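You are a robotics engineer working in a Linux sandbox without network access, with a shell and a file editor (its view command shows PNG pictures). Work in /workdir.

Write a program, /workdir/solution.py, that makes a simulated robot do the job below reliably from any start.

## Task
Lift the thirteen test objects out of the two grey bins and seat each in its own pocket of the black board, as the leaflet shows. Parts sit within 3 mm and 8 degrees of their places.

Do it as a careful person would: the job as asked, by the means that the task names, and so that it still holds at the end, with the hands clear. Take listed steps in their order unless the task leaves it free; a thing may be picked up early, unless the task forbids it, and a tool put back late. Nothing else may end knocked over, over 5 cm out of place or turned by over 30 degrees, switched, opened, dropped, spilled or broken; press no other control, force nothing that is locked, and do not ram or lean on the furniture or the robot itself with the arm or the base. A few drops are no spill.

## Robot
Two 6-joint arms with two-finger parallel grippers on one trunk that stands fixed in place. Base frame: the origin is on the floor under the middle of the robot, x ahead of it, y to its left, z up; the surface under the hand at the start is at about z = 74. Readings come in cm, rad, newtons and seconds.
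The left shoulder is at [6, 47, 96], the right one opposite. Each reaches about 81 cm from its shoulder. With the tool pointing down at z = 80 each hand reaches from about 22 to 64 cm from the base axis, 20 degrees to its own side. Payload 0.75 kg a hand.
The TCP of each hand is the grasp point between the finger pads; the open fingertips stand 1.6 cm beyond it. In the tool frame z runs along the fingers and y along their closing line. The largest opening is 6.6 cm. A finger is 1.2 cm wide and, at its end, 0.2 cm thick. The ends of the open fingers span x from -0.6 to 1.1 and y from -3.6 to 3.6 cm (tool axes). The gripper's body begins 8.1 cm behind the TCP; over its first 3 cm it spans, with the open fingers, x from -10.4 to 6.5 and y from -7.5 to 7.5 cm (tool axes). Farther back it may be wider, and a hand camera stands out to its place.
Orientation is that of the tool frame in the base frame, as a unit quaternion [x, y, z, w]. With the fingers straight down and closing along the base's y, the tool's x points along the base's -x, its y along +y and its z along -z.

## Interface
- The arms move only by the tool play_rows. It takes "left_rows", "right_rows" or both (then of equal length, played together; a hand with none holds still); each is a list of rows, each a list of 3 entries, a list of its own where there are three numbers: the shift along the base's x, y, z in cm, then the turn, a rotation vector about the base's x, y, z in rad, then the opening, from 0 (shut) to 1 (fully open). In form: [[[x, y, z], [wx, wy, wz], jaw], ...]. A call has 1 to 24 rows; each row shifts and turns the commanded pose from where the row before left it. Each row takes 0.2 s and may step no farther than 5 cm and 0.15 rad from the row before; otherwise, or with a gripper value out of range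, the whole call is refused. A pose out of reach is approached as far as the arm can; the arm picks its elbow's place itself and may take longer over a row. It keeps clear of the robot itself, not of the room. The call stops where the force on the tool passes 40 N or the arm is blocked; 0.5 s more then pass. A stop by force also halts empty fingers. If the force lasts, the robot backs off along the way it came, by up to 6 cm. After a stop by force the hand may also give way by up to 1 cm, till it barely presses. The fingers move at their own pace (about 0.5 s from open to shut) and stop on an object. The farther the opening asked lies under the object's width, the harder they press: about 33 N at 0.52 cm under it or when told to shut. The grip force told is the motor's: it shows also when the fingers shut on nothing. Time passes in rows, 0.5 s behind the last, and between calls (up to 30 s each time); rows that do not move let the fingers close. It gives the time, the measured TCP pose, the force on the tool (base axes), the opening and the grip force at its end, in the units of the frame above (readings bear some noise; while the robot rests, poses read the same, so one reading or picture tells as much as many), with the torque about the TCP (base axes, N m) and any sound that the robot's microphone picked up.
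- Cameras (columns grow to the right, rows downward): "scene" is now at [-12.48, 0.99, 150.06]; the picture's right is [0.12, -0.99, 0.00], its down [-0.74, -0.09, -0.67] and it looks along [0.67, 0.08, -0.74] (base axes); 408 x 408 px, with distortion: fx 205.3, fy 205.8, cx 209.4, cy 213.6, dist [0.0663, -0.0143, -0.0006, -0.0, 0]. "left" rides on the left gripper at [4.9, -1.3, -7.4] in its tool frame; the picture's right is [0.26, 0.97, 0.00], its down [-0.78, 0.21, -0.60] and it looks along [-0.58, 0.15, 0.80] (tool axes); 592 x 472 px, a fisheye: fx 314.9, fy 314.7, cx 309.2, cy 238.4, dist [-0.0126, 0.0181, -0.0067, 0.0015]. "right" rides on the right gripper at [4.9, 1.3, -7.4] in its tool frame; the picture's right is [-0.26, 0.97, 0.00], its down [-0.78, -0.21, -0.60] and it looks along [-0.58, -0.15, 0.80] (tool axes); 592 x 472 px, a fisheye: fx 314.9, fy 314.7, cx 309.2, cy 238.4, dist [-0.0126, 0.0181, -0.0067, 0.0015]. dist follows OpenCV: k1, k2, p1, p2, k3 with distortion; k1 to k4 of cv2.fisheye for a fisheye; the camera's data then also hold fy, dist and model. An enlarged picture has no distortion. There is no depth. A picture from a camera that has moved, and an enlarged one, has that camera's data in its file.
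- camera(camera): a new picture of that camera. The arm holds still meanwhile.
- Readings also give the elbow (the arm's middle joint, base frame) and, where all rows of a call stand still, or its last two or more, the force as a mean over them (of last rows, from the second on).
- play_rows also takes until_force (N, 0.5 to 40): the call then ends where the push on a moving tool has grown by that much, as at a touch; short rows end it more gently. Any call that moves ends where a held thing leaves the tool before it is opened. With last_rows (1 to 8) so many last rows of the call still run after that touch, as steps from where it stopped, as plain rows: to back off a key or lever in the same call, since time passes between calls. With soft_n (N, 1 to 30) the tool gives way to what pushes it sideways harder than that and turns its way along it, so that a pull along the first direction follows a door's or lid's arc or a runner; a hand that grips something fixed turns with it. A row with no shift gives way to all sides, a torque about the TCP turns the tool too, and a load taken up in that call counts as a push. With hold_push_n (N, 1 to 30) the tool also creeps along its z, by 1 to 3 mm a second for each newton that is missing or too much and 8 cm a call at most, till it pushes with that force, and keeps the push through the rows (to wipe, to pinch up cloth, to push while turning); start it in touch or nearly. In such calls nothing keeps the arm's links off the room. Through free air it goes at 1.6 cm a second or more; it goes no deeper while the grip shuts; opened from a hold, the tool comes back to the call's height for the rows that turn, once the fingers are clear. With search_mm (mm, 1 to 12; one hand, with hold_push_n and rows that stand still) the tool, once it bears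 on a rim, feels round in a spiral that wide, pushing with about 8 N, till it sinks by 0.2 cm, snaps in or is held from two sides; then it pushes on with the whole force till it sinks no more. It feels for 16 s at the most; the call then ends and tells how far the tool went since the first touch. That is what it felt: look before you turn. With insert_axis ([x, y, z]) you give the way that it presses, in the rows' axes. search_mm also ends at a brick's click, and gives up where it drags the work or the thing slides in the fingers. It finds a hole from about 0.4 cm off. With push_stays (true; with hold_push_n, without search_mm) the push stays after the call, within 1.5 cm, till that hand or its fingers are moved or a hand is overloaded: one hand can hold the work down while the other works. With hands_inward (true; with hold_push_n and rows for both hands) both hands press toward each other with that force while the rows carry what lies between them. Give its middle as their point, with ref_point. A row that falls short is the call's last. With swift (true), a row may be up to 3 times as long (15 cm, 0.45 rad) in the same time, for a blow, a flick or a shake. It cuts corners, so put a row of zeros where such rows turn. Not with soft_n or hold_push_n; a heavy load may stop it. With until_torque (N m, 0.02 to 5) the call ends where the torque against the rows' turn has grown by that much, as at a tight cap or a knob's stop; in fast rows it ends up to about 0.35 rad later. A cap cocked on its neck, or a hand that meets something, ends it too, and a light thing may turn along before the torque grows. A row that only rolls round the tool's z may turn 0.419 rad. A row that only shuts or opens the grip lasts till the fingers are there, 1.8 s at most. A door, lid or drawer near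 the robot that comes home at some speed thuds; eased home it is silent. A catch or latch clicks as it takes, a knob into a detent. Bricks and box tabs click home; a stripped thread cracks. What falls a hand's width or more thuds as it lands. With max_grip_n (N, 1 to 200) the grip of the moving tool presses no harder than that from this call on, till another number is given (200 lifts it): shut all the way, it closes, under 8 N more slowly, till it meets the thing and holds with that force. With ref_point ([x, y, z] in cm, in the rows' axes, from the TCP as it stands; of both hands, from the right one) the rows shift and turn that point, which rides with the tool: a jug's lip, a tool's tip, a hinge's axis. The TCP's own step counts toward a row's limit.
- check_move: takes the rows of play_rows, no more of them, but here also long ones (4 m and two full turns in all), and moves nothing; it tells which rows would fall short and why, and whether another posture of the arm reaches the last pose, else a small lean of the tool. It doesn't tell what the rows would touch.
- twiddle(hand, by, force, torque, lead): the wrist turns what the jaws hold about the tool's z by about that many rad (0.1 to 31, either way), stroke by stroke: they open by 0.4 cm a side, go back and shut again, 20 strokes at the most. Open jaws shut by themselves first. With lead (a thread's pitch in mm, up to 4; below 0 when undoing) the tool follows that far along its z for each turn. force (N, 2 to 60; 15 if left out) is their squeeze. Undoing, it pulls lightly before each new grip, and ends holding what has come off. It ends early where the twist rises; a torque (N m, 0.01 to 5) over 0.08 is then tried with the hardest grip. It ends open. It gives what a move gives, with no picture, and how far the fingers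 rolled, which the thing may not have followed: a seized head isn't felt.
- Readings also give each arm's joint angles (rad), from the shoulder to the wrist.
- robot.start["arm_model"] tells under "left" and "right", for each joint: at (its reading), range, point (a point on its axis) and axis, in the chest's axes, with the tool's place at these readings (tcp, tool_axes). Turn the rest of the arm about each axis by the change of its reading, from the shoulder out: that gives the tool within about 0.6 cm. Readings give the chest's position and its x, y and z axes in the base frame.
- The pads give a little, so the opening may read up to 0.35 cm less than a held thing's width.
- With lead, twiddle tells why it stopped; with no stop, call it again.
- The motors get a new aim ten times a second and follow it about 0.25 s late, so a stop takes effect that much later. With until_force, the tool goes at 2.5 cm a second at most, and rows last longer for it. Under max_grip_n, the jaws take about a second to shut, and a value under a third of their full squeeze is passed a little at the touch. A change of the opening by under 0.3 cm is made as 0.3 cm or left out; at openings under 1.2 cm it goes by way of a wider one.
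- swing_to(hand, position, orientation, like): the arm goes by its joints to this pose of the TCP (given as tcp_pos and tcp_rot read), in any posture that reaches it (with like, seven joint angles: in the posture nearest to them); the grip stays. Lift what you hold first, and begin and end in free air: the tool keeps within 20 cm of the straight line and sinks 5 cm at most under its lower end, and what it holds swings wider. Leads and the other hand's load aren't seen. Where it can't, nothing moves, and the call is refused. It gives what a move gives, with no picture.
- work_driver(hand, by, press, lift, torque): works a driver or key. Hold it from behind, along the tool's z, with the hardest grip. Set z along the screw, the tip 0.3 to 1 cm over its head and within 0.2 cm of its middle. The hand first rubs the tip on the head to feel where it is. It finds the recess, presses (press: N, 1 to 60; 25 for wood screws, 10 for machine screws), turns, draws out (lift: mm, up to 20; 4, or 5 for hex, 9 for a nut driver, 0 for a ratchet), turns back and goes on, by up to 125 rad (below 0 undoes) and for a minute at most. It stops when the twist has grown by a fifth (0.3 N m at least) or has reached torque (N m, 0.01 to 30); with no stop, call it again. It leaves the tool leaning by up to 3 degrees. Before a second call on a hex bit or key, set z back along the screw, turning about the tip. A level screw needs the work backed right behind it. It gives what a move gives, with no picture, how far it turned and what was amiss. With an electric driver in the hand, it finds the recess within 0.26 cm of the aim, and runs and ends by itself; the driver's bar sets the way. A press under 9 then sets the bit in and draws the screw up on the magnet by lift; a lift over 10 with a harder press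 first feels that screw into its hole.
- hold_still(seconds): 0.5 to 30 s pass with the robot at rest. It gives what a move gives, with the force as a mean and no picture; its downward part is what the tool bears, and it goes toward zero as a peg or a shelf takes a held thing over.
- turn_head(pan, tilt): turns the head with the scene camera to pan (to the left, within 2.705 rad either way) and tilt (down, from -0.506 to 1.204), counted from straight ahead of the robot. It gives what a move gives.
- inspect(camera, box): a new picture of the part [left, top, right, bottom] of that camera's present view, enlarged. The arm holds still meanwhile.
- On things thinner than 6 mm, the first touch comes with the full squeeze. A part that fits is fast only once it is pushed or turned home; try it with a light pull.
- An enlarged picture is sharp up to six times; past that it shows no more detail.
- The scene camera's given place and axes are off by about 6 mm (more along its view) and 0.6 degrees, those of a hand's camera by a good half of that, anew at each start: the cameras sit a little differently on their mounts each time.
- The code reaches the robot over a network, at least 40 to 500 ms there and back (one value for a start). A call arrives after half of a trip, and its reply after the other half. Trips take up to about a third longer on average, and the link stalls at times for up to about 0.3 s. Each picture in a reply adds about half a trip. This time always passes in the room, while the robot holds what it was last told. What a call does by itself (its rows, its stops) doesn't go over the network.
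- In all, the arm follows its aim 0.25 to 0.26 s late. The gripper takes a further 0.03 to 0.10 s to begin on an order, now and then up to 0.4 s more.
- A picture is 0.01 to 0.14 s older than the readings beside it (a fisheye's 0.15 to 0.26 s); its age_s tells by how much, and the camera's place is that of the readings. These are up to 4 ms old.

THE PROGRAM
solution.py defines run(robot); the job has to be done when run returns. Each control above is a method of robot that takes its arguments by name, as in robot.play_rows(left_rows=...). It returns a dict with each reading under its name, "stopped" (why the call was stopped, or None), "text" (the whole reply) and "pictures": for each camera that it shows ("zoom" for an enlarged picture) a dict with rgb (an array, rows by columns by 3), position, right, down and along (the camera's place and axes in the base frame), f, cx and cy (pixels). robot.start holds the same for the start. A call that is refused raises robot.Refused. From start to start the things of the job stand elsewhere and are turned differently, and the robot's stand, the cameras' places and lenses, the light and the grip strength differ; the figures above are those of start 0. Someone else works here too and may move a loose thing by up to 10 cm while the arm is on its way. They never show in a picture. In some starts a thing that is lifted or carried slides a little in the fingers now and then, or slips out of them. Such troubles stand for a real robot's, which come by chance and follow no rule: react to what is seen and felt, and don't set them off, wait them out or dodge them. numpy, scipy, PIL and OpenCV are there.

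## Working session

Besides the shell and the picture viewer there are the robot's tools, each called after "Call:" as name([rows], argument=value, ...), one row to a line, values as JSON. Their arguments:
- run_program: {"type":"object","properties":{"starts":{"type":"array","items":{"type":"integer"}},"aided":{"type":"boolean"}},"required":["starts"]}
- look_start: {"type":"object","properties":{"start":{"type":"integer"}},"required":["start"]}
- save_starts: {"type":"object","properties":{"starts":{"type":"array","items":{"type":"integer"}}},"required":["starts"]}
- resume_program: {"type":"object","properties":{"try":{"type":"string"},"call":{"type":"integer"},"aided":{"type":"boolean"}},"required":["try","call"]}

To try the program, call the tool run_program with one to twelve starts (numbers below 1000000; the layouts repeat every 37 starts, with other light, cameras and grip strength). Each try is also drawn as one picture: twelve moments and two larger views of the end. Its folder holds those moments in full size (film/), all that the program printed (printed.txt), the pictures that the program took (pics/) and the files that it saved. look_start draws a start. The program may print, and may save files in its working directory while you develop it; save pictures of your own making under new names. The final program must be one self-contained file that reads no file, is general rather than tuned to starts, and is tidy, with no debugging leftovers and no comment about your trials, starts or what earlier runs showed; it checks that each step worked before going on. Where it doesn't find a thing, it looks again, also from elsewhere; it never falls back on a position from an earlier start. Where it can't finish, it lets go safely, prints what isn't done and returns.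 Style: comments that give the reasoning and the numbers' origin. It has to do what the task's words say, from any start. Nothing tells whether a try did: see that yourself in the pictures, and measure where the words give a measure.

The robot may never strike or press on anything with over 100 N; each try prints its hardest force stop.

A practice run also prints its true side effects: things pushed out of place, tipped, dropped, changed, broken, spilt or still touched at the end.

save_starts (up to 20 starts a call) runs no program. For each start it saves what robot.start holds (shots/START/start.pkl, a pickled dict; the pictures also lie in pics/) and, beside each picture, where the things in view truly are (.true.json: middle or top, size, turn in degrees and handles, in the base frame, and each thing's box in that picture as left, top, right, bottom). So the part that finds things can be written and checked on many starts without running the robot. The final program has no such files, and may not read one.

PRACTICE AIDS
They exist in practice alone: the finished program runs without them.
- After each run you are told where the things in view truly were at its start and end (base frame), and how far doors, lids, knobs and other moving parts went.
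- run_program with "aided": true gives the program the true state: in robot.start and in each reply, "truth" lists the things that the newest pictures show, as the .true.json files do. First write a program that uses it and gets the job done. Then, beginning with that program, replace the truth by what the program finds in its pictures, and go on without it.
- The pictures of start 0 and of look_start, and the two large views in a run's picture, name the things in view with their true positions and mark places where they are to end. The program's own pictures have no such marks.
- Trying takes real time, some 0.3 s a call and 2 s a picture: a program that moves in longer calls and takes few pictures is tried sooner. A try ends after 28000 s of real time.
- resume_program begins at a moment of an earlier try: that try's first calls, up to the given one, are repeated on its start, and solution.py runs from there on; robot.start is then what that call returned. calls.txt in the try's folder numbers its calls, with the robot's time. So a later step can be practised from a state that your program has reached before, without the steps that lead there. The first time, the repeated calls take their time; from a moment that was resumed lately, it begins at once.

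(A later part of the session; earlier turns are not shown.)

```bash
cd /workdir && cat src/p2_models.py
```

```text
# ----------------------------------------------------------------------------------------------
# The kit. Its dimensions were measured by fitting these models to enlarged pictures. Only shapes
# are given here: where anything stands is always taken from the pictures.
# ----------------------------------------------------------------------------------------------

TABLE_Z = 74.0
BEVEL = 0.05  # the parts' edges are broken by this much, which shrinks their outlines

# An edge sample carries a key: the way log(RGB) changes from outside to inside. As a difference
# of logarithms it doesn't depend on exposure or colour cast. The zero key takes any change.
ANY, DARKER, LIGHTER = np.zeros(3), -np.ones(3) / 3 ** 0.5, np.ones(3) / 3 ** 0.5


def chroma(rgb):
    logs = np.log(np.asarray(rgb, np.float32) + 12)  # 12 keeps the grain of black from growing
    return logs - logs.mean(-1, keepdims=True)


def edge_samples(eye, points, directions, outward, keys, keep=True):
    """Rows of point, direction and key; the direction is such that direction x sight is outward."""
    sign = np.sign((np.cross(directions, points - eye) * outward).sum(1, keepdims=True) + 1e-12)
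    rows = np.c_[points, directions * sign, np.broadcast_to(keys, points.shape)]
    return rows[np.broadcast_to(keep, len(rows))]


class Model:
    """Something that can be fitted to a picture: it has `lumps`, and `edges(eye, step)` gives its edge samples."""

    CLARITY = 1.0  # how much of its outline shows, compared with that of a coloured block


class Solid(Model):
    """A test object, in a frame at half its height with z up as it sits in its pocket.

    downs: the directions that can point down when it lies on something flat.
    pinches: (closing axis, middle of the two contacts, width, cost) of the ways to grip it.
    """

    axial = False  # looks the same at any turn about z

    def __init__(self, name, rgb, outline, height, lumps, downs, pinches):
        self.name, self.outline, self.height, self.lumps = name, outline, height, lumps
        self.chroma = chroma(rgb)
        self.coloured = np.linalg.norm(self.chroma) > 0.2
        self.key = unit(self.chroma) if self.coloured else ANY
        self.hull = Convex(np.vstack([lump.corners for lump in lumps]))
        self.downs = [-UP] + [unit(np.array(d, float)) for d in downs]
        self.pinches = [(unit(np.array(a, float)), np.array(m, float), w, c) for a, m, w, c in pinches]
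        self.twins = self.find_twins()
        spins = about(2, np.arange(0, 360, 10) * DEG) if self.axial else [np.eye(3)]
        self.turns = pose(np.array([spin @ twin for twin in self.twins for spin in spins]))

    def find_twins(self):
        """The turns after which the solid looks the same."""
        spins = [turn(UP * a) for a in np.arange(0, 360, 30) * DEG]
        tips = [turn(np.array(v) * 90 * DEG) for v in
                ((0, 0, 0), (2, 0, 0), (1, 0, 0), (-1, 0, 0), (0, 1, 0), (0, -1, 0))]
        corners = self.hull.corners
        return [R for R in (s @ t for t in tips for s in spins[:1 if self.axial else None])
                if np.abs(self.hull.distance(corners @ R.T)).max() < 0.03]

    def like(self, T, other):
        """Of the poses that look the same as T, the one least turned from `other`."""
        options = [T[:3, :3] @ twin for twin in self.twins]
        if self.axial:
            spins = [R.T @ other[:3, :3] for R in options]
            options = [R @ turn(UP * np.arctan2(s[1, 0] - s[0, 1], s[0, 0] + s[1, 1]))
                       for R, s in zip(options, spins)]
        return pose(max(options, key=lambda R: np.trace(R.T @ other[:3, :3])), T[:3, 3])

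    def resting(self, down, x, y, floor, yaw):
        """The pose on a level floor with the direction `down` pointing down."""
        tip = Rotation.align_vectors([-UP], [down])[0].as_matrix()
        return pose(turn(UP * yaw) @ tip, (x, y, floor + (self.hull.corners @ down).max()))

    def slants(self):
        """Downward directions about 20 degrees apart that all look different, for a solid that lies askew."""
        z, spiral = np.linspace(-1, 1, 400), np.arange(400) * 2.4  # the golden angle spreads them evenly
        kept = []
        for down in np.c_[np.sqrt(1 - z * z) * np.cos(spiral), np.sqrt(1 - z * z) * np.sin(spiral), z]:
            if all((self.turns[:, :3, :3] @ down @ other).max() < np.cos(18 * DEG) for other in kept):
                kept.append(down)
        return kept

    def yaws(self, down, step):
        """The turns about the vertical that give different looks, about `step` apart."""
        if self.axial and abs(down[2]) > 0.9:
            return np.zeros(1)
        order = sum(twin @ down @ down > 0.99 for twin in self.twins)
        order = len(self.twins) if self.axial else order
        return np.linspace(0, 2 * np.pi / order, int(np.ceil(2 * np.pi / order / step)), endpoint=False)

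    def edges(self, eye, step):
        rows = self.raw_edges(eye, step)
        if len(self.lumps) > 1:
            rows = rows[~hidden(self.lumps, eye, rows[:, :3], -0.08)]
            # An outline seen against the solid itself shows no change of colour.
            beside = rows[:, :3] + 0.15 * unit(np.cross(rows[:, 3:6], rows[:, :3] - eye))
            rows[hidden(self.lumps, eye, beside + 8 * unit(beside - eye), 0), 6:] = ANY
        return rows

    def creases(self, eye, points, directions, a, b, sharp=True):
        """Samples of the visible edges between faces with the normals a and b."""
        facing_a, facing_b = ((unit(eye - points) * normal).sum(1) for normal in (a, b))
        rim = (facing_a > 0) != (facing_b > 0)
        # A broken edge shows as an outline where its bevel meets the face that is seen more steeply.
        flatter = np.where((np.abs(facing_a) < np.abs(facing_b))[:, None], a, b)
        inward = -unit(a + b - flatter * ((a + b) * flatter).sum(1, keepdims=True))
        points = points + BEVEL * inward * (rim & sharp)[:, None]
        # A crease beside a face that is seen within 3 degrees of edgewise merges with the outline.
        return edge_samples(eye, points, directions, a + b, self.key * rim[:, None],
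                            rim | (sharp & (np.minimum(facing_a, facing_b) > 0.05)))


class Prism(Solid):
    def __init__(self, name, rgb, outline, height, downs, pinches, pieces=None):
        lumps = [Convex(np.vstack([at_height(p, height / 2), at_height(p, -height / 2)]))
                 for p in pieces or [outline[::1 + len(outline) // 24]]]
        super().__init__(name, rgb, outline, height, lumps, downs, pinches)

    def raw_edges(self, eye, step):
        sides, half = at_height(side_normals(self.outline), 0), self.height / 2
        rows = []
        for end in (1, -1):
            points, directions, side = along_loop(self.outline, end * half, step)
            rows.append(self.creases(eye, points, directions, sides[side], np.tile(end * UP, (len(side), 1))))
        before = np.roll(sides, 1, 0)
        sharp = (sides * before).sum(1) < 0.9
        sight = eye - at_height(self.outline, 0)
        shown = sharp | (((sight * sides).sum(1) > 0) != ((sight * before).sum(1) > 0))
        if shown.any():
            corners = self.outline[shown]
            points, directions, i = along_lines(at_height(corners, -half), at_height(corners, half), step)
            rows.append(self.creases(eye, points, directions, sides[shown][i], before[shown][i], sharp[shown][i]))
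        return np.vstack(rows)


class Turned(Solid):
    """A lathe-turned solid. Its profile runs from foot to top as (radius, height above the foot).

    It is convex between the profile's points `cuts`; the rings at the points `creased` show as lines."""

    axial = True
    CLARITY = 0.8  # rounded sides of a dull colour shade off into what is behind them

    def __init__(self, name, rgb, profile, cuts, creased, pinches):
        height = profile[-1][1]
        self.profile, self.creased = np.array(profile, float) - [0, height / 2], creased
        lumps = [Convex(np.vstack([at_height(ring(r, n=16), z) for r, z in self.profile[a:b + 1]]))
                 for a, b in zip([0] + cuts, cuts + [len(profile)])]
        super().__init__(name, rgb, ring(self.profile[:, 0].max()), height, lumps, [(1, 0, 0)], pinches)

    def raw_edges(self, eye, step):
        slopes = np.vstack([[0, -1], side_normals(self.profile)[:-1], [0, 1]])
        rows = []

        def swept(radial, z, angle):
            return np.c_[radial * np.cos(angle), radial * np.sin(angle), z + 0 * angle]

        for i, ((r, z), a, b) in enumerate(zip(self.profile, slopes[:-1], slopes[1:])):
            angle = np.linspace(0, 2 * np.pi, int(2 * np.pi * r / step) + 1, endpoint=False)
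            points, sight = swept(r, z, angle), eye - swept(r, z, angle)
            na, nb = swept(*a, angle), swept(*b, angle)
            sees_a, sees_b = (sight * na).sum(1) > 0, (sight * nb).sum(1) > 0
            rim = (sees_a != sees_b) & (a[0] * b[1] - a[1] * b[0] > 0)
            rows.append(edge_samples(eye, points, swept(1, 0, angle + np.pi / 2), na + nb, self.key * rim[:, None],
                                     rim | (sees_a & sees_b & (i in self.creased))))
        # The sides' outlines lie where the surface's normal is square to the line of sight.
        points, along, i = along_lines(at_height(self.profile[:-1], 0), at_height(self.profile[1:], 0), step)
        r, z, nr, nz = points[:, 0], points[:, 1], slopes[i + 1, 0], slopes[i + 1, 1]
        cosine = (r - nz * (eye[2] - z) / np.maximum(nr, 1e-6)) / max(np.hypot(eye[0], eye[1]), 1e-6)
        for side in (1, -1):
            angle = np.arctan2(eye[1], eye[0]) + side * np.arccos(np.clip(cosine, -1, 1))
            rows.append(edge_samples(eye, swept(r, z, angle), swept(along[:, 0], along[:, 1], angle),
                                     swept(nr, nz, angle), self.key, np.abs(cosine) < 1))
        return np.vstack(rows)


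class Ball(Solid):
    axial = True

    def __init__(self, name, rgb, radius):
        self.radius = radius
        shell = np.vstack([at_height(ring(radius * np.cos(a), n=12), radius * np.sin(a))
                           for a in np.linspace(-88, 88, 9) * DEG])
        super().__init__(name, rgb, ring(radius), 2 * radius, [Convex(shell)], [],
                         [((0, 1, 0), (0, 0, 0), 2 * radius, 0)])
        self.turns = pose(np.array([about(2, spin * DEG) @ about(1, tip * DEG)
                                    for spin in range(0, 360, 10) for tip in range(-60, 61, 5)]))

    def like(self, T, other):
        return pose(other[:3, :3], T[:3, 3])

    def raw_edges(self, eye, step):
        share = self.radius / np.linalg.norm(eye)
        across = np.linalg.svd(eye[None])[2][1:]
        outward = ring(1, n=int(2 * np.pi * self.radius / step)) @ across
        points = eye * share ** 2 + outward * self.radius * np.sqrt(1 - share ** 2)
        return edge_samples(eye, points, np.cross(unit(eye), outward), outward, self.key)


def block_pinches(height, *ways):
    """Pinches across an upright block at (angle, x, y, width, cost).

    The pads take it 2.3 cm above its foot, which keeps the fingertips off the board as it is
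    seated, or at half height, which suits a block that has to be stood up again, or just under
    its top, which gains a little reach."""
    return [((np.cos(a * DEG), np.sin(a * DEG), 0), (x, y, z), w, cost + extra)
            for a, x, y, w, cost in ways for z, extra in ((2.3 - height / 2, 0), (0, 1), (height / 2 - 0.45, 5))]


def box(name, rgb, length, width, height):
    downs = [(1, 0, 0), (0, 1, 0)] if length != width else []
    pinches = block_pinches(height, (0, 0, 0, length, 0.3 * (length > width)), (90, 0, 0, width, 0))
    return Prism(name, rgb, rectangle(length, width), height, downs, pinches + [(UP, (0, 0, 0), height, 0)])


def make_solids():
    arm = np.array([[2.2, -0.8], [2.2, 0.8], [0.8, 0.8]])
    cross = np.vstack([arm @ turn(UP * k * np.pi / 2)[:2, :2].T for k in range(4)])
    tee = np.array([[2.2, -0.8], [2.2, 0.8], [-2.2, 0.8], [-2.2, -0.8],
                    [-0.8, -0.8], [-0.8, -2.4], [0.8, -2.4], [0.8, -0.8]])
    triangle = ring(2.6, n=3) @ turn(UP * np.pi / 2)[:2, :2].T
    half_round = ring(2.3, n=17, span=np.pi) - [0, 1.0]
    return [
        Prism("oval block", (68, 150, 147), ring(2.4, 1.4), 3.0, [(0, 1, 0)],
              block_pinches(3.0, (90, 0, 0, 2.8, 0), (0, 0, 0, 4.8, 1), (70, 0, 0, 3.1, 2.5), (20, 0, 0, 4.6, 3),
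                            (55, 0, 0, 3.5, 4)) + [(UP, (0, 0, 0), 3.0, 0)]),
        Prism("triangle block", (78, 145, 95), triangle, 3.2, [(0, -1, 0)],
              block_pinches(3.2, (90, 0, 0.65, 3.9, 0)) + [(UP, (0, 0, 0), 3.2, 0), ((1, 0, 0), (0, -0.2, 0), 4.0, 25)]),
        Turned("small skittle", (190, 187, 180),
               [(1.25, 0), (1.35, 0.1), (1.35, 3.0), (1.15, 3.7), (0.62, 4.45), (0.62, 4.8),
                (0.9, 5.3), (0.88, 5.85), (0.55, 6.4)], [4, 5], [4, 5, 8],
               [((0, 1, 0), (0, 0, -0.8), 2.7, 0), ((0, 1, 0), (0, 0, 2.3), 1.8, 5)]),
        Prism("cross block", (195, 163, 60), cross, 3.2, [(1, 0, 0), (1, 1, 0)],
              block_pinches(3.2, (0, 0, 0, 4.4, 0), (45, 0.7, -0.7, 4.24, 4)) + [(UP, (0, 0, 0), 3.2, 0)],
              [rectangle(4.4, 1.6), rectangle(1.6, 4.4)]),
        box("test bar", (130, 90, 68), 4.8, 2.1, 3.0),
        Ball("wooden ball", (205, 117, 95), 2.1),
        Prism("t-shaped block", (114, 82, 140), tee, 3.2, [(0, 1, 0), (0, -1, 0), (1, 0, 0), (1.6, -1.4, 0)],
              block_pinches(3.2, (0, 0, 0, 4.4, 0), (90, 0, -0.8, 3.2, 0)) + [(UP, (0, -0.3, 0), 3.2, 0)],
              [rectangle(4.4, 1.6), rectangle(1.6, 3.2, -0.8)]),
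        Turned("wooden spool", (180, 146, 107),
               [(1.58, 0), (1.7, 0.12), (1.7, 1.4), (1.0, 1.7), (1.0, 2.7), (1.7, 3.0), (1.7, 4.28), (1.58, 4.4)],
               [3, 4], [1, 2, 5, 6], [((0, 1, 0), (0, 0, 1.5), 3.4, 0), (UP, (0, 0, 0), 4.4, 0)]),
        box("test cube", (175, 69, 63), 3.2, 3.2, 3.2),
        box("rubber slab", (103, 104, 112), 5.0, 1.4, 2.8),
        Prism("hexagon block", (69, 100, 160), ring(2.0, n=6), 3.4, [(0, 1, 0)],
              block_pinches(3.4, (90, 0, 0, 3.46, 0), (0, 0, 0, 4.0, 2)) + [(UP, (0, 0, 0), 3.4, 0)]),
        Prism("half-round block", (200, 135, 148), half_round, 3.2, [(0, -1, 0), (0, 1, 0)],
              block_pinches(3.2, (90, 0, 0.15, 2.3, 0), (0, 0, -0.4, 4.5, 3)) + [(UP, (0, 0, 0), 3.2, 0)]),
        Turned("steel cylinder", (118, 122, 125), [(0.88, 0), (1.0, 0.12), (1.0, 4.68), (0.88, 4.8)], [], [1, 2],
               [((0, 1, 0), (0, 0, 1.0), 2.0, 0), ((0, 1, 0), (0, 0, 0), 2.0, 0.5)]),
    ]


SOLIDS = make_solids()  # in the leaflet's order: far row, middle row, near row, each from the right


class Board(Model):
    """The black board, in a frame in the middle of its top: x to the robot's right, y away from it."""

    name = "board"
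    TOP_Z, DEPTH, PLAY, CHAMFER, PITCH = 75.8, 1.17, 0.075, 0.15, 7.0
    RGB = (58, 60, 64)

    def __init__(self):
        self.outline = rectangle(35, 21)
        self.lumps = [Convex(np.vstack([at_height(self.outline, z) for z in (0, TABLE_Z - self.TOP_Z)]))]
        # What hides the foot of a part in its pocket.
        self.rim = Convex(np.vstack([at_height(self.outline, z) for z in (-0.25, -2)]))
        places = [(x * self.PITCH, y * self.PITCH) for y, count in ((1, 4), (0, 5), (-1, 4))
                  for x in (count - 1) / 2 - np.arange(count)]
        self.places = dict(zip(SOLIDS, np.array(places)))
        # The ball's pocket is narrower than the ball, which only dips into it.
        self.pockets = {s: grown(s.outline, -0.1 if isinstance(s, Ball) else self.PLAY) + place
                        for s, place in self.places.items()}
        self.filled = set()

    def seat(self, solid):
        return pose(t=(*self.places[solid], solid.height / 2 - self.DEPTH))

    def edges(self, eye, step):
        points, directions, side = along_loop(self.outline, 0, 2 * step)
        outward = at_height(side_normals(self.outline)[side], 0)
        points[((eye - points) * outward).sum(1) > 0, 2] = TABLE_Z - self.TOP_Z  # a near side shows its foot
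        rows = [edge_samples(eye, points, directions, outward, DARKER)]
        for solid, wall in self.pockets.items():
            if solid in self.filled:
                continue
            floor_key = solid.key if solid.coloured else LIGHTER
            mouth, normals = grown(wall, self.CHAMFER), at_height(side_normals(wall), 0)

            def seen_through(outline, z, p):
                return inside(outline, p + (eye - p) * ((z - p[:, 2]) / (eye[2] - p[:, 2]))[:, None])

            for outline, z in ((mouth, 0), (wall, -self.CHAMFER), (wall, -self.DEPTH)):
                points, directions, side = along_loop(outline, z, step)
                lean = ((eye - points) * normals[side]).sum(1) / (eye[2] - z)
                # Over the near rim the coloured floor shows, or else the dark far wall.
                over_floor = seen_through(wall, -self.DEPTH, points)
                keys = np.where(((lean > 0) & over_floor | (z == -self.DEPTH))[:, None], floor_key, DARKER)
                if z == 0:  # seen flatter than 45 degrees, the chamfer hides itself
                    keep = lean > 1
                elif z == -self.CHAMFER:
                    keep = seen_through(mouth, 0, points) & (np.abs(lean) > 0.1)
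                else:
                    keep = seen_through(mouth, 0, points) & seen_through(wall, -self.CHAMFER, points) & (lean < -0.1)
                rows.append(edge_samples(eye, points, directions, normals[side], keys, keep))
        return np.vstack(rows)


class Bin(Model):
    """A grey bin with sloping walls, in a frame in the middle of its floor, with the board's axes."""

    name = "bin"
    FLOOR_Z, DEPTH, WALL, OFFSET = 74.4, 4.02, 0.28, 33.5

    def __init__(self):
        self.floor, self.rim = rectangle(23.86, 24.84), rectangle(27.96, 28.9)
        loops = [at_height(self.floor, 0), at_height(grown(self.floor, 0.1), TABLE_Z - self.FLOOR_Z),
                 at_height(self.rim, self.DEPTH), at_height(grown(self.rim, -self.WALL), self.DEPTH)]
        self.lumps = [Convex(np.vstack([loop[[i - 1, i]] for loop in loops])) for i in range(4)]

    def edges(self, eye, step):
        # The rim stands out by its colour, which is cooler than the table's and than that of its outer walls.
        points, directions, side = along_loop(self.rim, self.DEPTH, 1.5 * step)
        outward = at_height(side_normals(self.rim)[side], 0)
        return edge_samples(eye, points, directions, outward, unit(np.array([-0.5, -0.3, 0.8])))


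class Gripper(Model):
    """The hand in the tool frame. A finger is a wedge whose tip is 1 cm wide and 0.17 cm thick."""

    name = "fingers"
    FULL, TIP_Z = 6.6, 1.72
    PAD = np.array([0.3, 0, 1.0])  # the point between the pads that is put on a pinch
    # Cuts across a finger: z, the span in x, and the span outward from the pad.
    CUTS = np.array([(TIP_Z, -0.17, 0.83, 0.0, 0.17), (-3.6, -2.0, 1.9, 0.49, 2.5), (-4.6, -2.7, 2.65, 0.58, 2.75),
                     (-5.4, -2.7, 2.65, 0.65, 2.75), (-6.0, -2.0, 2.0, 0.7, 2.75), (-7.6, -2.0, 2.0, 0.7, 2.75)])

    def __init__(self, side):
        self.width = self.FULL
        self.finger = self.corners(self.CUTS)
        self.pieces = [(sign, Convex(self.finger[a:b].reshape(-1, 3) * [1, sign, 1]))
                       for sign in (1, -1) for a, b in ((0, 2), (1, 6))]
        # The rail, the hand camera, the bracket on the other side, and the motor up to the wrist.
        y0, y1 = -1.3 * side - 1.3, -1.3 * side + 1.3
        self.body = np.vstack([self.skin(self.corners(cuts), 1.2) for cuts in (
            [(-7.3, -2.6, 2.6, -7.5, 7.5), (-10, -2.6, 2.6, -7.5, 7.5)],
            [(-6.0, 3.9, 4.6, y0, y1), (-7.3, 3.2, 6.5, y0, y1), (-10, 3.2, 6.5, y0, y1)],
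            [(-8.6, -11.2, -3, -2.5, 2.5), (-13.5, -11.2, -3, -2.5, 2.5)])]
            + [self.skin(self.corners([(-13, -3.5, 3.5, -3.5, 3.5), (-23, -3.5, 3.5, -3.5, 3.5)]), 5)])
        self.finger_skin = np.vstack([self.skin(self.finger[:2], 0.5), self.skin(self.finger[1:], 1.0)])

    @staticmethod
    def corners(cuts):
        return np.array([[(x0, y0, z), (x1, y0, z), (x1, y1, z), (x0, y1, z)] for z, x0, x1, y0, y1 in cuts])

    @staticmethod
    def skin(cuts, step):
        """Points about `step` apart round a stack of four-cornered cuts."""
        points = []
        for a, b in zip(cuts[:-1], cuts[1:]):
            for share in np.linspace(0, 1, int(abs(b[0, 2] - a[0, 2]) / step) + 2):
                loop = a + (b - a) * share
                points += [loop, along_lines(loop, np.roll(loop, -1, 0), 1.6 * step)[0]]
        return np.vstack(points)

    def points(self, width):
        """Points round the hand, for one opening or a stack of them."""
        finger = self.finger_skin + np.multiply.outer(width, [[0, 0.5, 0]])
        body = np.broadcast_to(self.body, np.shape(width) + self.body.shape)
        return np.concatenate([finger, finger * [1, -1, 1], body], -2)

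    @property
    def lumps(self):
        return [piece.at(pose(t=(0, sign * self.width / 2, 0))) for sign, piece in self.pieces]

    def edges(self, eye, step):
        """The three lines that outline each open finger's end in the hand camera."""
        tip, root = self.finger[0], self.finger[1]
        points, directions, line = along_lines(np.array([tip[2], tip[1], tip[0]]),
                                               np.array([tip[2] + 0.65 * (root[2] - tip[2]), tip[0], root[0]]), step)
        outward = np.array([(1, 1, 0), (0, -1, 1), (-1, -1, 0)])[line]
        return np.vstack([edge_samples(eye, (points + [0, self.width / 2, 0]) * mirror, directions * mirror,
                                       outward * mirror, DARKER) for mirror in ([1, 1, 1], [1, -1, 1])])
```

```bash
cd /workdir && cat src/p3_vision.py; cat dev/c6.py; cat dev/pl3.py
```

```text
# ----------------------------------------------------------------------------------------------
# Vision. There is no depth, so poses come from laying the models' edges on the pictures' edges.
# ----------------------------------------------------------------------------------------------

FIXED = np.full(6, 1e-4)


def spread(shift, angle):
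    """Standard deviations of a pose, from one or three in cm and one or three in degrees."""
    return np.maximum(np.r_[np.broadcast_to(shift, 3), np.broadcast_to(angle, 3) * DEG], 1e-4)


class Body:
    """A model, or a camera, at an uncertain pose. A fit moves T, held toward `expected`."""

    def __init__(self, model, T, sigma=FIXED):
        self.model, self.T, self.expected = model, T, T
        self.prior = self.covariance = np.diag(sigma ** 2) if sigma.ndim == 1 else sigma
        self.support = self.shown = 0.0  # shares of its edge samples: found of those in view, in view of all
        self.evidence = 0.0  # samples found less half of those missed, which ranks rival poses in one picture

    @property
    def lumps(self):
        return [lump.at(self.T) for lump in self.model.lumps]


class View:
    """One picture with its lens."""

    BINS = 12  # directions that edges are sorted into for coarse searches

    def __init__(self, picture):
        self.rgb = np.asarray(picture["rgb"])
        self.size = np.array(self.rgb.shape[1::-1])
        self.f = np.array([picture["f"], picture.get("fy", picture["f"])])
        self.centre = np.array([picture["cx"], picture["cy"]]) - 0.5  # given for pixel corners
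        self.fisheye = picture["dist"] if picture.get("model") == "fisheye" else None
        u, _, v = np.linalg.svd(np.c_[picture["right"], picture["down"], picture["along"]])
        self.given = pose(u @ v, picture["position"])
        self.smooth = cv2.GaussianBlur(self.rgb.astype(np.float32), (0, 0), 0.8)
        self.small = cv2.pyrDown(self.smooth)
        logs = np.log(self.small + 12)
        self.slopes = [cv2.Sobel(logs, -1, dx, 1 - dx, scale=1 / 4) for dx in (1, 0)]
        self.maps, self.white, self.colour_blind = {}, np.zeros(3), False
        self.free = np.ones(self.small.shape[:2], np.uint8)  # 0 where the picture is explained already
        # Most of a picture is plain, so its median slope is that of its grain.
        self.grain = np.median(length(self.smooth[2::3, ::3] - self.smooth[:-2:3, ::3]))

    def pixels(self, camera, points):
        local = (points - camera[:3, 3]) @ camera[:3, :3]
        if self.fisheye is None:
            scale = 1 / np.maximum(local[..., 2], 1e-3)
        else:
            off_axis = np.hypot(local[..., 0], local[..., 1]) + 1e-9
            angle = np.minimum(np.arctan2(off_axis, local[..., 2]), 1.5)
            scale = angle * np.polyval([*self.fisheye[::-1], 1], angle ** 2) / off_axis
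        return local[..., :2] * scale[..., None] * self.f + self.centre

    def contains(self, uv, border=4):
        return ((uv >= border) & (uv < self.size - 1 - border)).all(-1)

    def cells(self, uv):
        """Row and column in the half-size maps."""
        return tuple(np.moveaxis(np.clip(uv / 2 + 0.5, 0, self.size // 2 - 1).astype(int), -1, 0)[::-1])

    def chromas(self, uv):
        return chroma(self.small[self.cells(uv)]) - self.white

    def without(self, camera, bodies, blockers):
        """This view with the edges of known bodies, and all that the blockers cover, left out."""
        rest, marks = copy.copy(self), Marks(self, camera, bodies, blockers, spacing=2)
        rest.maps, rest.free = {}, self.free.copy()
        for row, column, gain in zip(*self.cells(marks.uv), marks.gain):
            cv2.circle(rest.free, (column, row), int(1.5 + 0.1 * gain), 0, -1)  # 2 mm to either side
        for lump in blockers:
            edges = lump.corners + np.linspace(0, 1, 5)[:, None, None, None] * (lump.corners[:, None] - lump.corners)
            cv2.fillConvexPoly(rest.free, cv2.convexHull(np.int32(self.pixels(camera, edges.reshape(-1, 3)) / 2)), 0)
        return rest

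    def edge_map(self, key):
        """For each direction, how clearly an edge with this key lies within 2 px, at half size."""
        if tuple(key) not in self.maps:
            gx, gy = (-slope @ (key if key.any() else LIGHTER).astype(np.float32) for slope in self.slopes)
            size = np.hypot(gx, gy) + 1e-6
            strength = self.free * size ** 2 / (size ** 2 + (0.1 if key.any() else 0.06) ** 2)
            layers = []
            for angle in np.arange(self.BINS) * 2 * np.pi / self.BINS:
                agree = (gx * float(np.cos(angle)) + gy * float(np.sin(angle))) / size
                agree = np.maximum(agree, 0) ** 2 if key.any() else agree ** 2
                layers.append(cv2.dilate(strength * (agree * agree) ** 2, np.ones((3, 3))))
            self.maps[tuple(key)] = cv2.blur(np.dstack(layers), (2, 2), anchor=(0, 0))
        return self.maps[tuple(key)]


class Marks:
    """The edge samples of some bodies that a view should show."""

    def __init__(self, view, camera, bodies, blockers=(), spacing=4):
        self.view, self.camera, eye = view, camera, camera[:3, 3]
        lumps = [body.lumps if len(bodies) > 1 else [] for body in bodies]
        parts, self.totals = [np.zeros((0, 10))], np.ones(len(bodies))
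        for i, body in enumerate(bodies):
            local_eye = moved(inverse(body.T), eye)
            rows = body.model.edges(local_eye, np.clip(spacing * np.linalg.norm(local_eye) / view.f[0], 0.1, 0.7))
            self.totals[i] = max(len(rows), 1)
            rows = np.c_[moved(body.T, rows[:, :3]), rows[:, 3:6] @ body.T[:3, :3].T, rows[:, 6:], np.full(len(rows), i)]
            uv = view.pixels(camera, rows[:, :3])
            rows = rows[view.contains(uv) & (view.free[view.cells(uv)] > 0)]
            if len(rows):
                others = [lump for k, group in enumerate(lumps) if k != i for lump in group]
                parts.append(rows[~hidden([*others, *blockers], eye, rows[:, :3], 0.12)])
        rows = np.vstack(parts)
        self.points, self.keys, self.owner = rows[:, :3], rows[:, 6:9] * (not view.colour_blind), rows[:, 9].astype(int)
        self.uv = view.pixels(camera, self.points)
        tangent = unit(view.pixels(camera, self.points + 0.01 * rows[:, 3:6]) - self.uv)
        self.normal = np.c_[tangent[:, 1], -tangent[:, 0]]
        outward = unit(np.cross(rows[:, 3:6], self.points - eye))
        self.gain = ((view.pixels(camera, self.points + 0.01 * outward) - self.uv) * self.normal).sum(1) / 0.01
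        self.gradient = outward * self.gain[:, None]  # px across the edge for each cm that the point moves

    def sweep(self, uv):
        """Mean edge strength under the samples, for many trial placings uv[trial, sample]."""
        view, total = self.view, np.zeros(len(uv))
        direction = np.rint(np.arctan2(self.normal[:, 1], self.normal[:, 0]) / (2 * np.pi) * view.BINS).astype(int)
        v, u = view.cells(uv - 1)  # the maps' blur shifts them by half a cell
        keys, group = np.unique(self.keys, axis=0, return_inverse=True)
        for k, key in enumerate(keys):
            own = group == k
            total += view.edge_map(key)[v[:, own], u[:, own], direction[own] % view.BINS].sum(1)
        return total / max(len(direction), 1)

    def seek(self, window):
        """The offset across each sample of the likeliest edge within its window, and that edge's strength."""
        steps = np.arange(-int(window.max()) - 3, int(window.max()) + 4.0)
        line = self.uv[:, None] + self.normal[:, None] * steps[:, None]
        aside = self.normal[:, None, ::-1] * [1, -1]
        profile = sum(cv2.remap(self.view.smooth, (line + k * aside).astype(np.float32), None, cv2.INTER_LINEAR,
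                                borderMode=cv2.BORDER_REPLICATE) for k in (-1.2, 0, 1.2)) / 3
        # The edge's place is taken from the plain values, because logarithms pull it to the dark side.
        slope = np.linalg.norm(profile[:, 2:] - profile[:, :-2], axis=2)
        logs = np.log(profile + 12)
        change = logs[:, :-4] - logs[:, 4:]
        size = np.where(self.keys.any(1)[:, None], (change * self.keys[:, None]).sum(2), np.linalg.norm(change, axis=2))
        before, middle, after = slope[:, :-2], slope[:, 1:-1], slope[:, 2:]
        peak = (middle > before) & (middle >= after) & (middle > 2 * self.view.grain) & (size > 0.04)
        strength = np.where(peak, size / (np.abs(size) + 0.15), 0)
        offset = steps[2:-2] + np.clip(0.5 * (before - after) / np.minimum(before - 2 * middle + after, -1e-6), -0.5, 0.5)
        share = np.abs(offset) / window[:, None]
        likely = strength * np.exp(-1.5 * share ** 2) * (share < 1)
        best = np.arange(len(likely)), likely.argmax(1)
        return offset[best], strength[best] * (likely[best] > 0)


def fit(views, camera, bodies, blockers=(), looseness=1.0, rounds=5):
    """Moves the camera and the bodies till their edges lie on the views' (robust Gauss-Newton).

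    Edges are first sought as far off as `looseness` times the poses' spreads allow, then ever nearer.
    Blockers are lumps in the camera's frame."""
    every = [*bodies, camera]
    prior = block_diag(*[body.prior for body in every])
    stiffness = information = np.linalg.inv(prior)
    found, seen, total = np.zeros((3, len(bodies)))
    for narrowing in np.r_[2.5 * looseness * 0.5 ** np.arange(rounds - 1), 0]:
        lumps, rows = [lump.at(camera.T) for lump in blockers], []
        for view in views:
            marks = Marks(view, camera.T, bodies, lumps)
            total = marks.totals
            if len(marks.uv) < 3:
                continue
            J = np.zeros((len(marks.uv), len(every), 6))
            arms = marks.points - np.array([body.T[:3, 3] for body in bodies])[marks.owner]
            J[np.arange(len(J)), marks.owner] = np.c_[marks.gradient, np.cross(arms, marks.gradient)]
            J[:, -1] = -np.c_[marks.gradient, np.cross(marks.points - camera.T[:3, 3], marks.gradient)]
            J = J.reshape(len(J), -1)
            noise = np.hypot(0.4, 0.02 * marks.gain)  # 0.4 px in the picture, 0.2 mm in the models
            window = np.minimum(np.hypot(narrowing * np.sqrt(((J @ prior) * J).sum(1)), 4 * noise), 24)
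            rows.append((J, noise, window, marks.owner, *marks.seek(window)))
        if not rows:
            break
        J, noise, window, owner, offset, strength = (np.concatenate(column) for column in zip(*rows))
        seen = np.bincount(owner, minlength=len(bodies))
        # Neighbouring samples share their errors: a body counts as 40 independent ones at most.
        weight = strength / noise ** 2 * np.minimum(1, 40 / seen[owner])
        pull = stiffness @ np.concatenate([gap(body.expected, body.T) for body in every])
        step = np.zeros(len(prior))
        for _ in range(4):
            robust = weight / (1 + ((offset - J @ step) / (0.4 * window)) ** 2) ** 2
            information = stiffness + J.T @ (J * robust[:, None])
            step = np.linalg.solve(information, pull + J.T @ (robust * offset))
        for body, own in zip(every, step.reshape(-1, 6)):
            body.T = nudged(body.T, own)
        fits = np.minimum(2 * strength, 1) * np.exp(-0.5 * ((offset - J @ step) / (1.5 * noise)) ** 4)
        found = np.bincount(owner, fits, len(bodies))
    covariance = np.linalg.inv(information)
    for i, body in enumerate(every):
        body.covariance = covariance[6 * i:6 * i + 6, 6 * i:6 * i + 6]
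    for body, hits, count, full in zip(bodies, found, seen, total):
        body.support, body.shown = min(hits / max(count, 1) / body.model.CLARITY, 1), count / full
        body.evidence = hits - (count - hits) / 2
    return found.sum() / (seen.sum() + 15)  # a handful of samples proves nothing


def grid(*spans):
    """All combinations of steps within +- reach, for each (reach, step)."""
    return np.array(list(itertools.product(*[np.arange(-int(reach / step), int(reach / step) + 1) * step
                                             for reach, step in spans])))


def aim_camera(view, camera, bodies, blockers, reach):
    """The likeliest few poses of a camera that may be up to `reach` times its spread off.

    Of its six ways to move, only the three that shift the picture most are swept."""
    marks = Marks(view, camera.T, bodies, [lump.at(camera.T) for lump in blockers], spacing=9)
    if len(marks.uv) < 10:
        return []
    ways = np.linalg.cholesky(camera.prior).T
    rates = np.array([view.pixels(nudged(camera.T, 0.01 * way), marks.points) - marks.uv for way in ways]) / 0.01
    mix, sizes, _ = np.linalg.svd(rates.reshape(6, -1) / len(marks.uv) ** 0.5, full_matrices=False)
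    trials = grid(*[(reach, max(3 / size, reach / 22)) for size in sizes[:3]])
    trials = trials[length(trials) <= reach] @ mix.T[:3]
    scores = np.concatenate([marks.sweep(marks.uv + np.tensordot(batch, rates, 1))
                             for batch in np.array_split(trials, 1 + len(trials) // 2000)])
    scores *= 1 - 0.1 * (length(trials) / reach) ** 2
    best = np.argsort(-scores)[:200]
    return distinct(zip(scores[best], nudged(camera.T, trials[best] @ ways)), 3, 0.3)


def best_shift(view, camera, model, T, shifts, blockers=(), spacing=5):
    """The score and pose of the best of some small shifts of a model."""
    marks = Marks(view, camera, [Body(model, T)], blockers, spacing)
    if len(marks.uv) < 0.3 * marks.totals[0]:
        return 0.0, T
    rates = np.array([view.pixels(camera, marks.points + 0.01 * axis) - marks.uv for axis in np.eye(3)]) / 0.01
    scores = marks.sweep(marks.uv + np.tensordot(shifts, rates, 1)) * min(1, 0.4 + len(marks.uv) / marks.totals[0])
    return scores.max(), shifted(T, shifts[scores.argmax()])


def distinct(candidates, count, apart):
    """The best few of (score, pose) that differ by `apart` cm, counting 1 cm for each 20 degrees."""
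    kept = []
    for _, T in sorted(candidates, key=lambda c: -c[0]):
        if all(np.linalg.norm(gap(T, other) * [1, 1, 1, 3, 3, 3]) > apart for other in kept):
            kept.append(T)
        if len(kept) == count:
            break
    return kept


def find_board(view, camera, board):
    """Sweeps the table for the board's pattern of pockets, then fits it."""
    shifts = np.c_[(flat := grid((5, 0.5), (5, 0.5))), np.zeros(len(flat))]
    candidates = [best_shift(view, camera.T, board, flat_pose(x, y, board.TOP_Z, yaw * DEG), shifts, spacing=3)
                  for x in (45, 55, 65) for y in (-20, -10, 0, 10, 20) for yaw in range(-102, -77, 3)]
    bodies = [Body(board, T, spread((0.5, 0.5, 0.5), (0.5, 0.5, 2))) for T in distinct(candidates, 3, 2)]
    for body in bodies:
        fit([view], Body(None, camera.T), [body])
    return max(bodies, key=lambda body: body.support)


def colour_match(solid, chromas):
    """1 for the solid's own colour, falling off quickly with hue and slowly with saturation."""
    if not solid.coloured:
        return np.exp(-0.5 * (np.linalg.norm(chromas - solid.chroma, axis=-1) / 0.16) ** 4)
    along = chromas @ solid.key
    hue = np.arctan2(np.linalg.norm(chromas - along[..., None] * solid.key, axis=-1), along)
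    saturation = np.log(np.maximum(along, 1e-3) / np.linalg.norm(solid.chroma))
    return np.exp(-0.5 * (hue / (16 * DEG)) ** 2 - 0.5 * (saturation / 0.4) ** 2)


def own_colour(view, camera, body, blockers):
    """How well the pixels inside the body's outline have its colour."""
    points = np.vstack([moved(body.T, lump.centre + 0.6 * (lump.corners - lump.centre)) for lump in body.model.lumps])
    points = points[view.contains(view.pixels(camera, points)) & ~hidden(blockers, camera[:3, 3], points, 0)]
    if len(points) < 2:
        return 0.5
    return np.median(colour_match(body.model, view.chromas(view.pixels(camera, points))))


def find_part(solid, view, camera, spots, downs, sigma, lumps):
    """Candidates for a solid that rests at one of the spots (x, y, floor) among some lumps, refined and scored."""
    middles = spots + UP * min(solid.height / 2, 1.4)
    uv = view.pixels(camera, middles)
    # A spot is worth trying if it has the solid's colour, and at least a fifth of an outline's worth of edges round it.
    radius = solid.hull.radius * view.f[0] / length(middles - camera[:3, 3])
    sums = cv2.integral(np.uint8(view.edge_map(solid.key).max(2) > 0.4))
    (top, left), (bottom, right) = view.cells(uv - radius[:, None]), view.cells(uv + radius[:, None])
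    edginess = (sums[bottom, right] - sums[top, right] - sums[bottom, left] + sums[top, left]) / radius
    worth = view.contains(uv) & (edginess > 2) & (colour_match(solid, view.chromas(uv)) > 0.15)
    if not worth.any():
        return []
    # Within a cell the line of sight changes by 3 degrees either way, so one outline serves all of it.
    spots, cell = spots[worth], 0.11 * length(spots[worth].mean(0) - camera[:3, 3])
    _, group = np.unique(np.c_[np.floor(spots[:, :2] / cell), spots[:, 2]], axis=0, return_inverse=True)
    ways = [(down, yaw) for down in downs for yaw in solid.yaws(down, 12 * DEG)]
    candidates = []
    # An outline takes about a millisecond, so with many ways to lie only the edgiest cells are tried.
    for k in sorted(set(group), key=lambda k: -edginess[worth][group == k].max())[:max(6000 // len(ways), 20)]:
        middle = spots[group == k].mean(0)
        candidates += [best_shift(view, camera, solid, solid.resting(down, *middle, yaw), spots[group == k] - middle)
                       for down, yaw in ways]
    candidates = [(score, T) for score, T in candidates if score > 0.15]
    bodies = [Body(solid, T, sigma) for T in distinct(candidates, min(8 + 2 * len(downs), 20), 0.9)]
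    in_camera = [lump.at(inverse(camera)) for lump in lumps]
    for body in bodies:
        fit([view], Body(None, camera), [body], in_camera, rounds=4)
        body.score = body.support * min(1, 0.3 + body.shown) * (0.4 + 0.6 * own_colour(view, camera, body, lumps))
    return bodies
"""lateral error at the last look (part in pocket) for different first measurements"""
from s1 import *
import glob,collections
def short(n): return n.split()[0][:4] if not n.startswith(('test','wood')) else n.split()[1][:4]
res=collections.defaultdict(list)
for run in sorted(glob.glob('/workdir/runs/01[78]*')+glob.glob('/workdir/runs/02[0-9]*')):
    D=[d for d in pickle.load(open(f'{run}/data.pkl','rb')) if d['kind']=='look' and d['cargo0']]
    groups=[]
    for d in D:
        if d['cargo0'][2]==0: groups.append([])
        groups[-1].append(d)
    for G in groups:
        d=G[0]; name,T0,_=d['cargo0']; s=BY[name]; e=G[-1]
        job=restore(e['state']); seat=job.seat(s); fin=e['after']@e['cargo'][1]
        if length(fin[:2,3]-seat[:2,3])>1 or fin[2,3]-seat[2,3]>0.6: continue
        if length(e['cargo'][1][:3,3]-d['cargo'][1][:3,3])>0.2 and name not in('rubber slab',): continue
        job=restore(d['state']); arm=job.arms[d['arm']=='right']; arm.mount=d['mount']; arm.gripper.width=d['width']
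        v=View(dec(d['pic'])); bl=[l.at(inverse(arm.mount)) for l in arm.gripper.lumps]; sw=0 if isinstance(s,Ball) else 1
        def f(sg):
            b=Body(s,T0,sg); fit([v],Body(None,arm.mount),[b],bl,0.5*0.25/sg[0]); return b.T
        def err(T):
            now=e['after']@T; foot=moved(now,np.array([[0,0,-s.height/2+.5]]))[0]
            if isinstance(s,Ball): foot=now[:3,3]
            o=foot[:2]-seat[:2,3]; h=unit((e['after']@e['mount'])[:2,3]-seat[:2,3]); return o@h,o@[-h[1],h[0]]
        res[short(name)].append([err(T0),*[err(f(spread((a,b,a),sw*np.array(c)))) for a,b,c in ((0.03,0.05,(1,1,1.5)),(0.06,0.05,(1.5,1.5,2)),(0.12,0.06,(1.5,2,2.5)),(0.25,0.08,(1.5,4,2.5)))]])
print('columns: predicted, .03, .06, .12, .25 ; rms toward camera (mean) | across')
for k,r in res.items():
    r=np.array(r); print('%-5s'%k,len(r),np.sqrt((r[...,0]**2).mean(0)).round(2),r[...,0].mean(0).round(2),'|',np.sqrt((r[...,1]**2).mean(0)).round(2))
r=np.vstack(list(res.values())); print('all',np.sqrt((r**2).mean(0)).round(3).T, np.percentile(length(r),[90,98],axis=0).round(2))
"""ball/other part alone in bin corners"""
from pl1 import *
name=sys.argv[1]; s=BY[name]
for d1,d2 in [eval(a) for a in sys.argv[2:]]:
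    out=[]
    for sx,sy in ((-1,1),(1,1),(1,-1),(-1,-1)):
        job=make(0); job.parts={}
        c=job.bins[0].T[:3,3]
        job.parts[s]=placed(s,s.resting(-UP,c[0]+sx*(12.42-d1),c[1]+sy*(11.93-d2),74.4,0.3),LEVEL)
        t0=time.time(); plan,(cst,arm,g,T)=job.choose(job.plans(s),lambda p:p.first_grip(job.parts[s].T))
        out.append('%.0f(o%.1f l%.0f %.0fs)'%(cst,plan.grips.openings[g],np.degrees(np.arcsin(-T[2,0])),time.time()-t0))
    print(d1,d2,*out)
```

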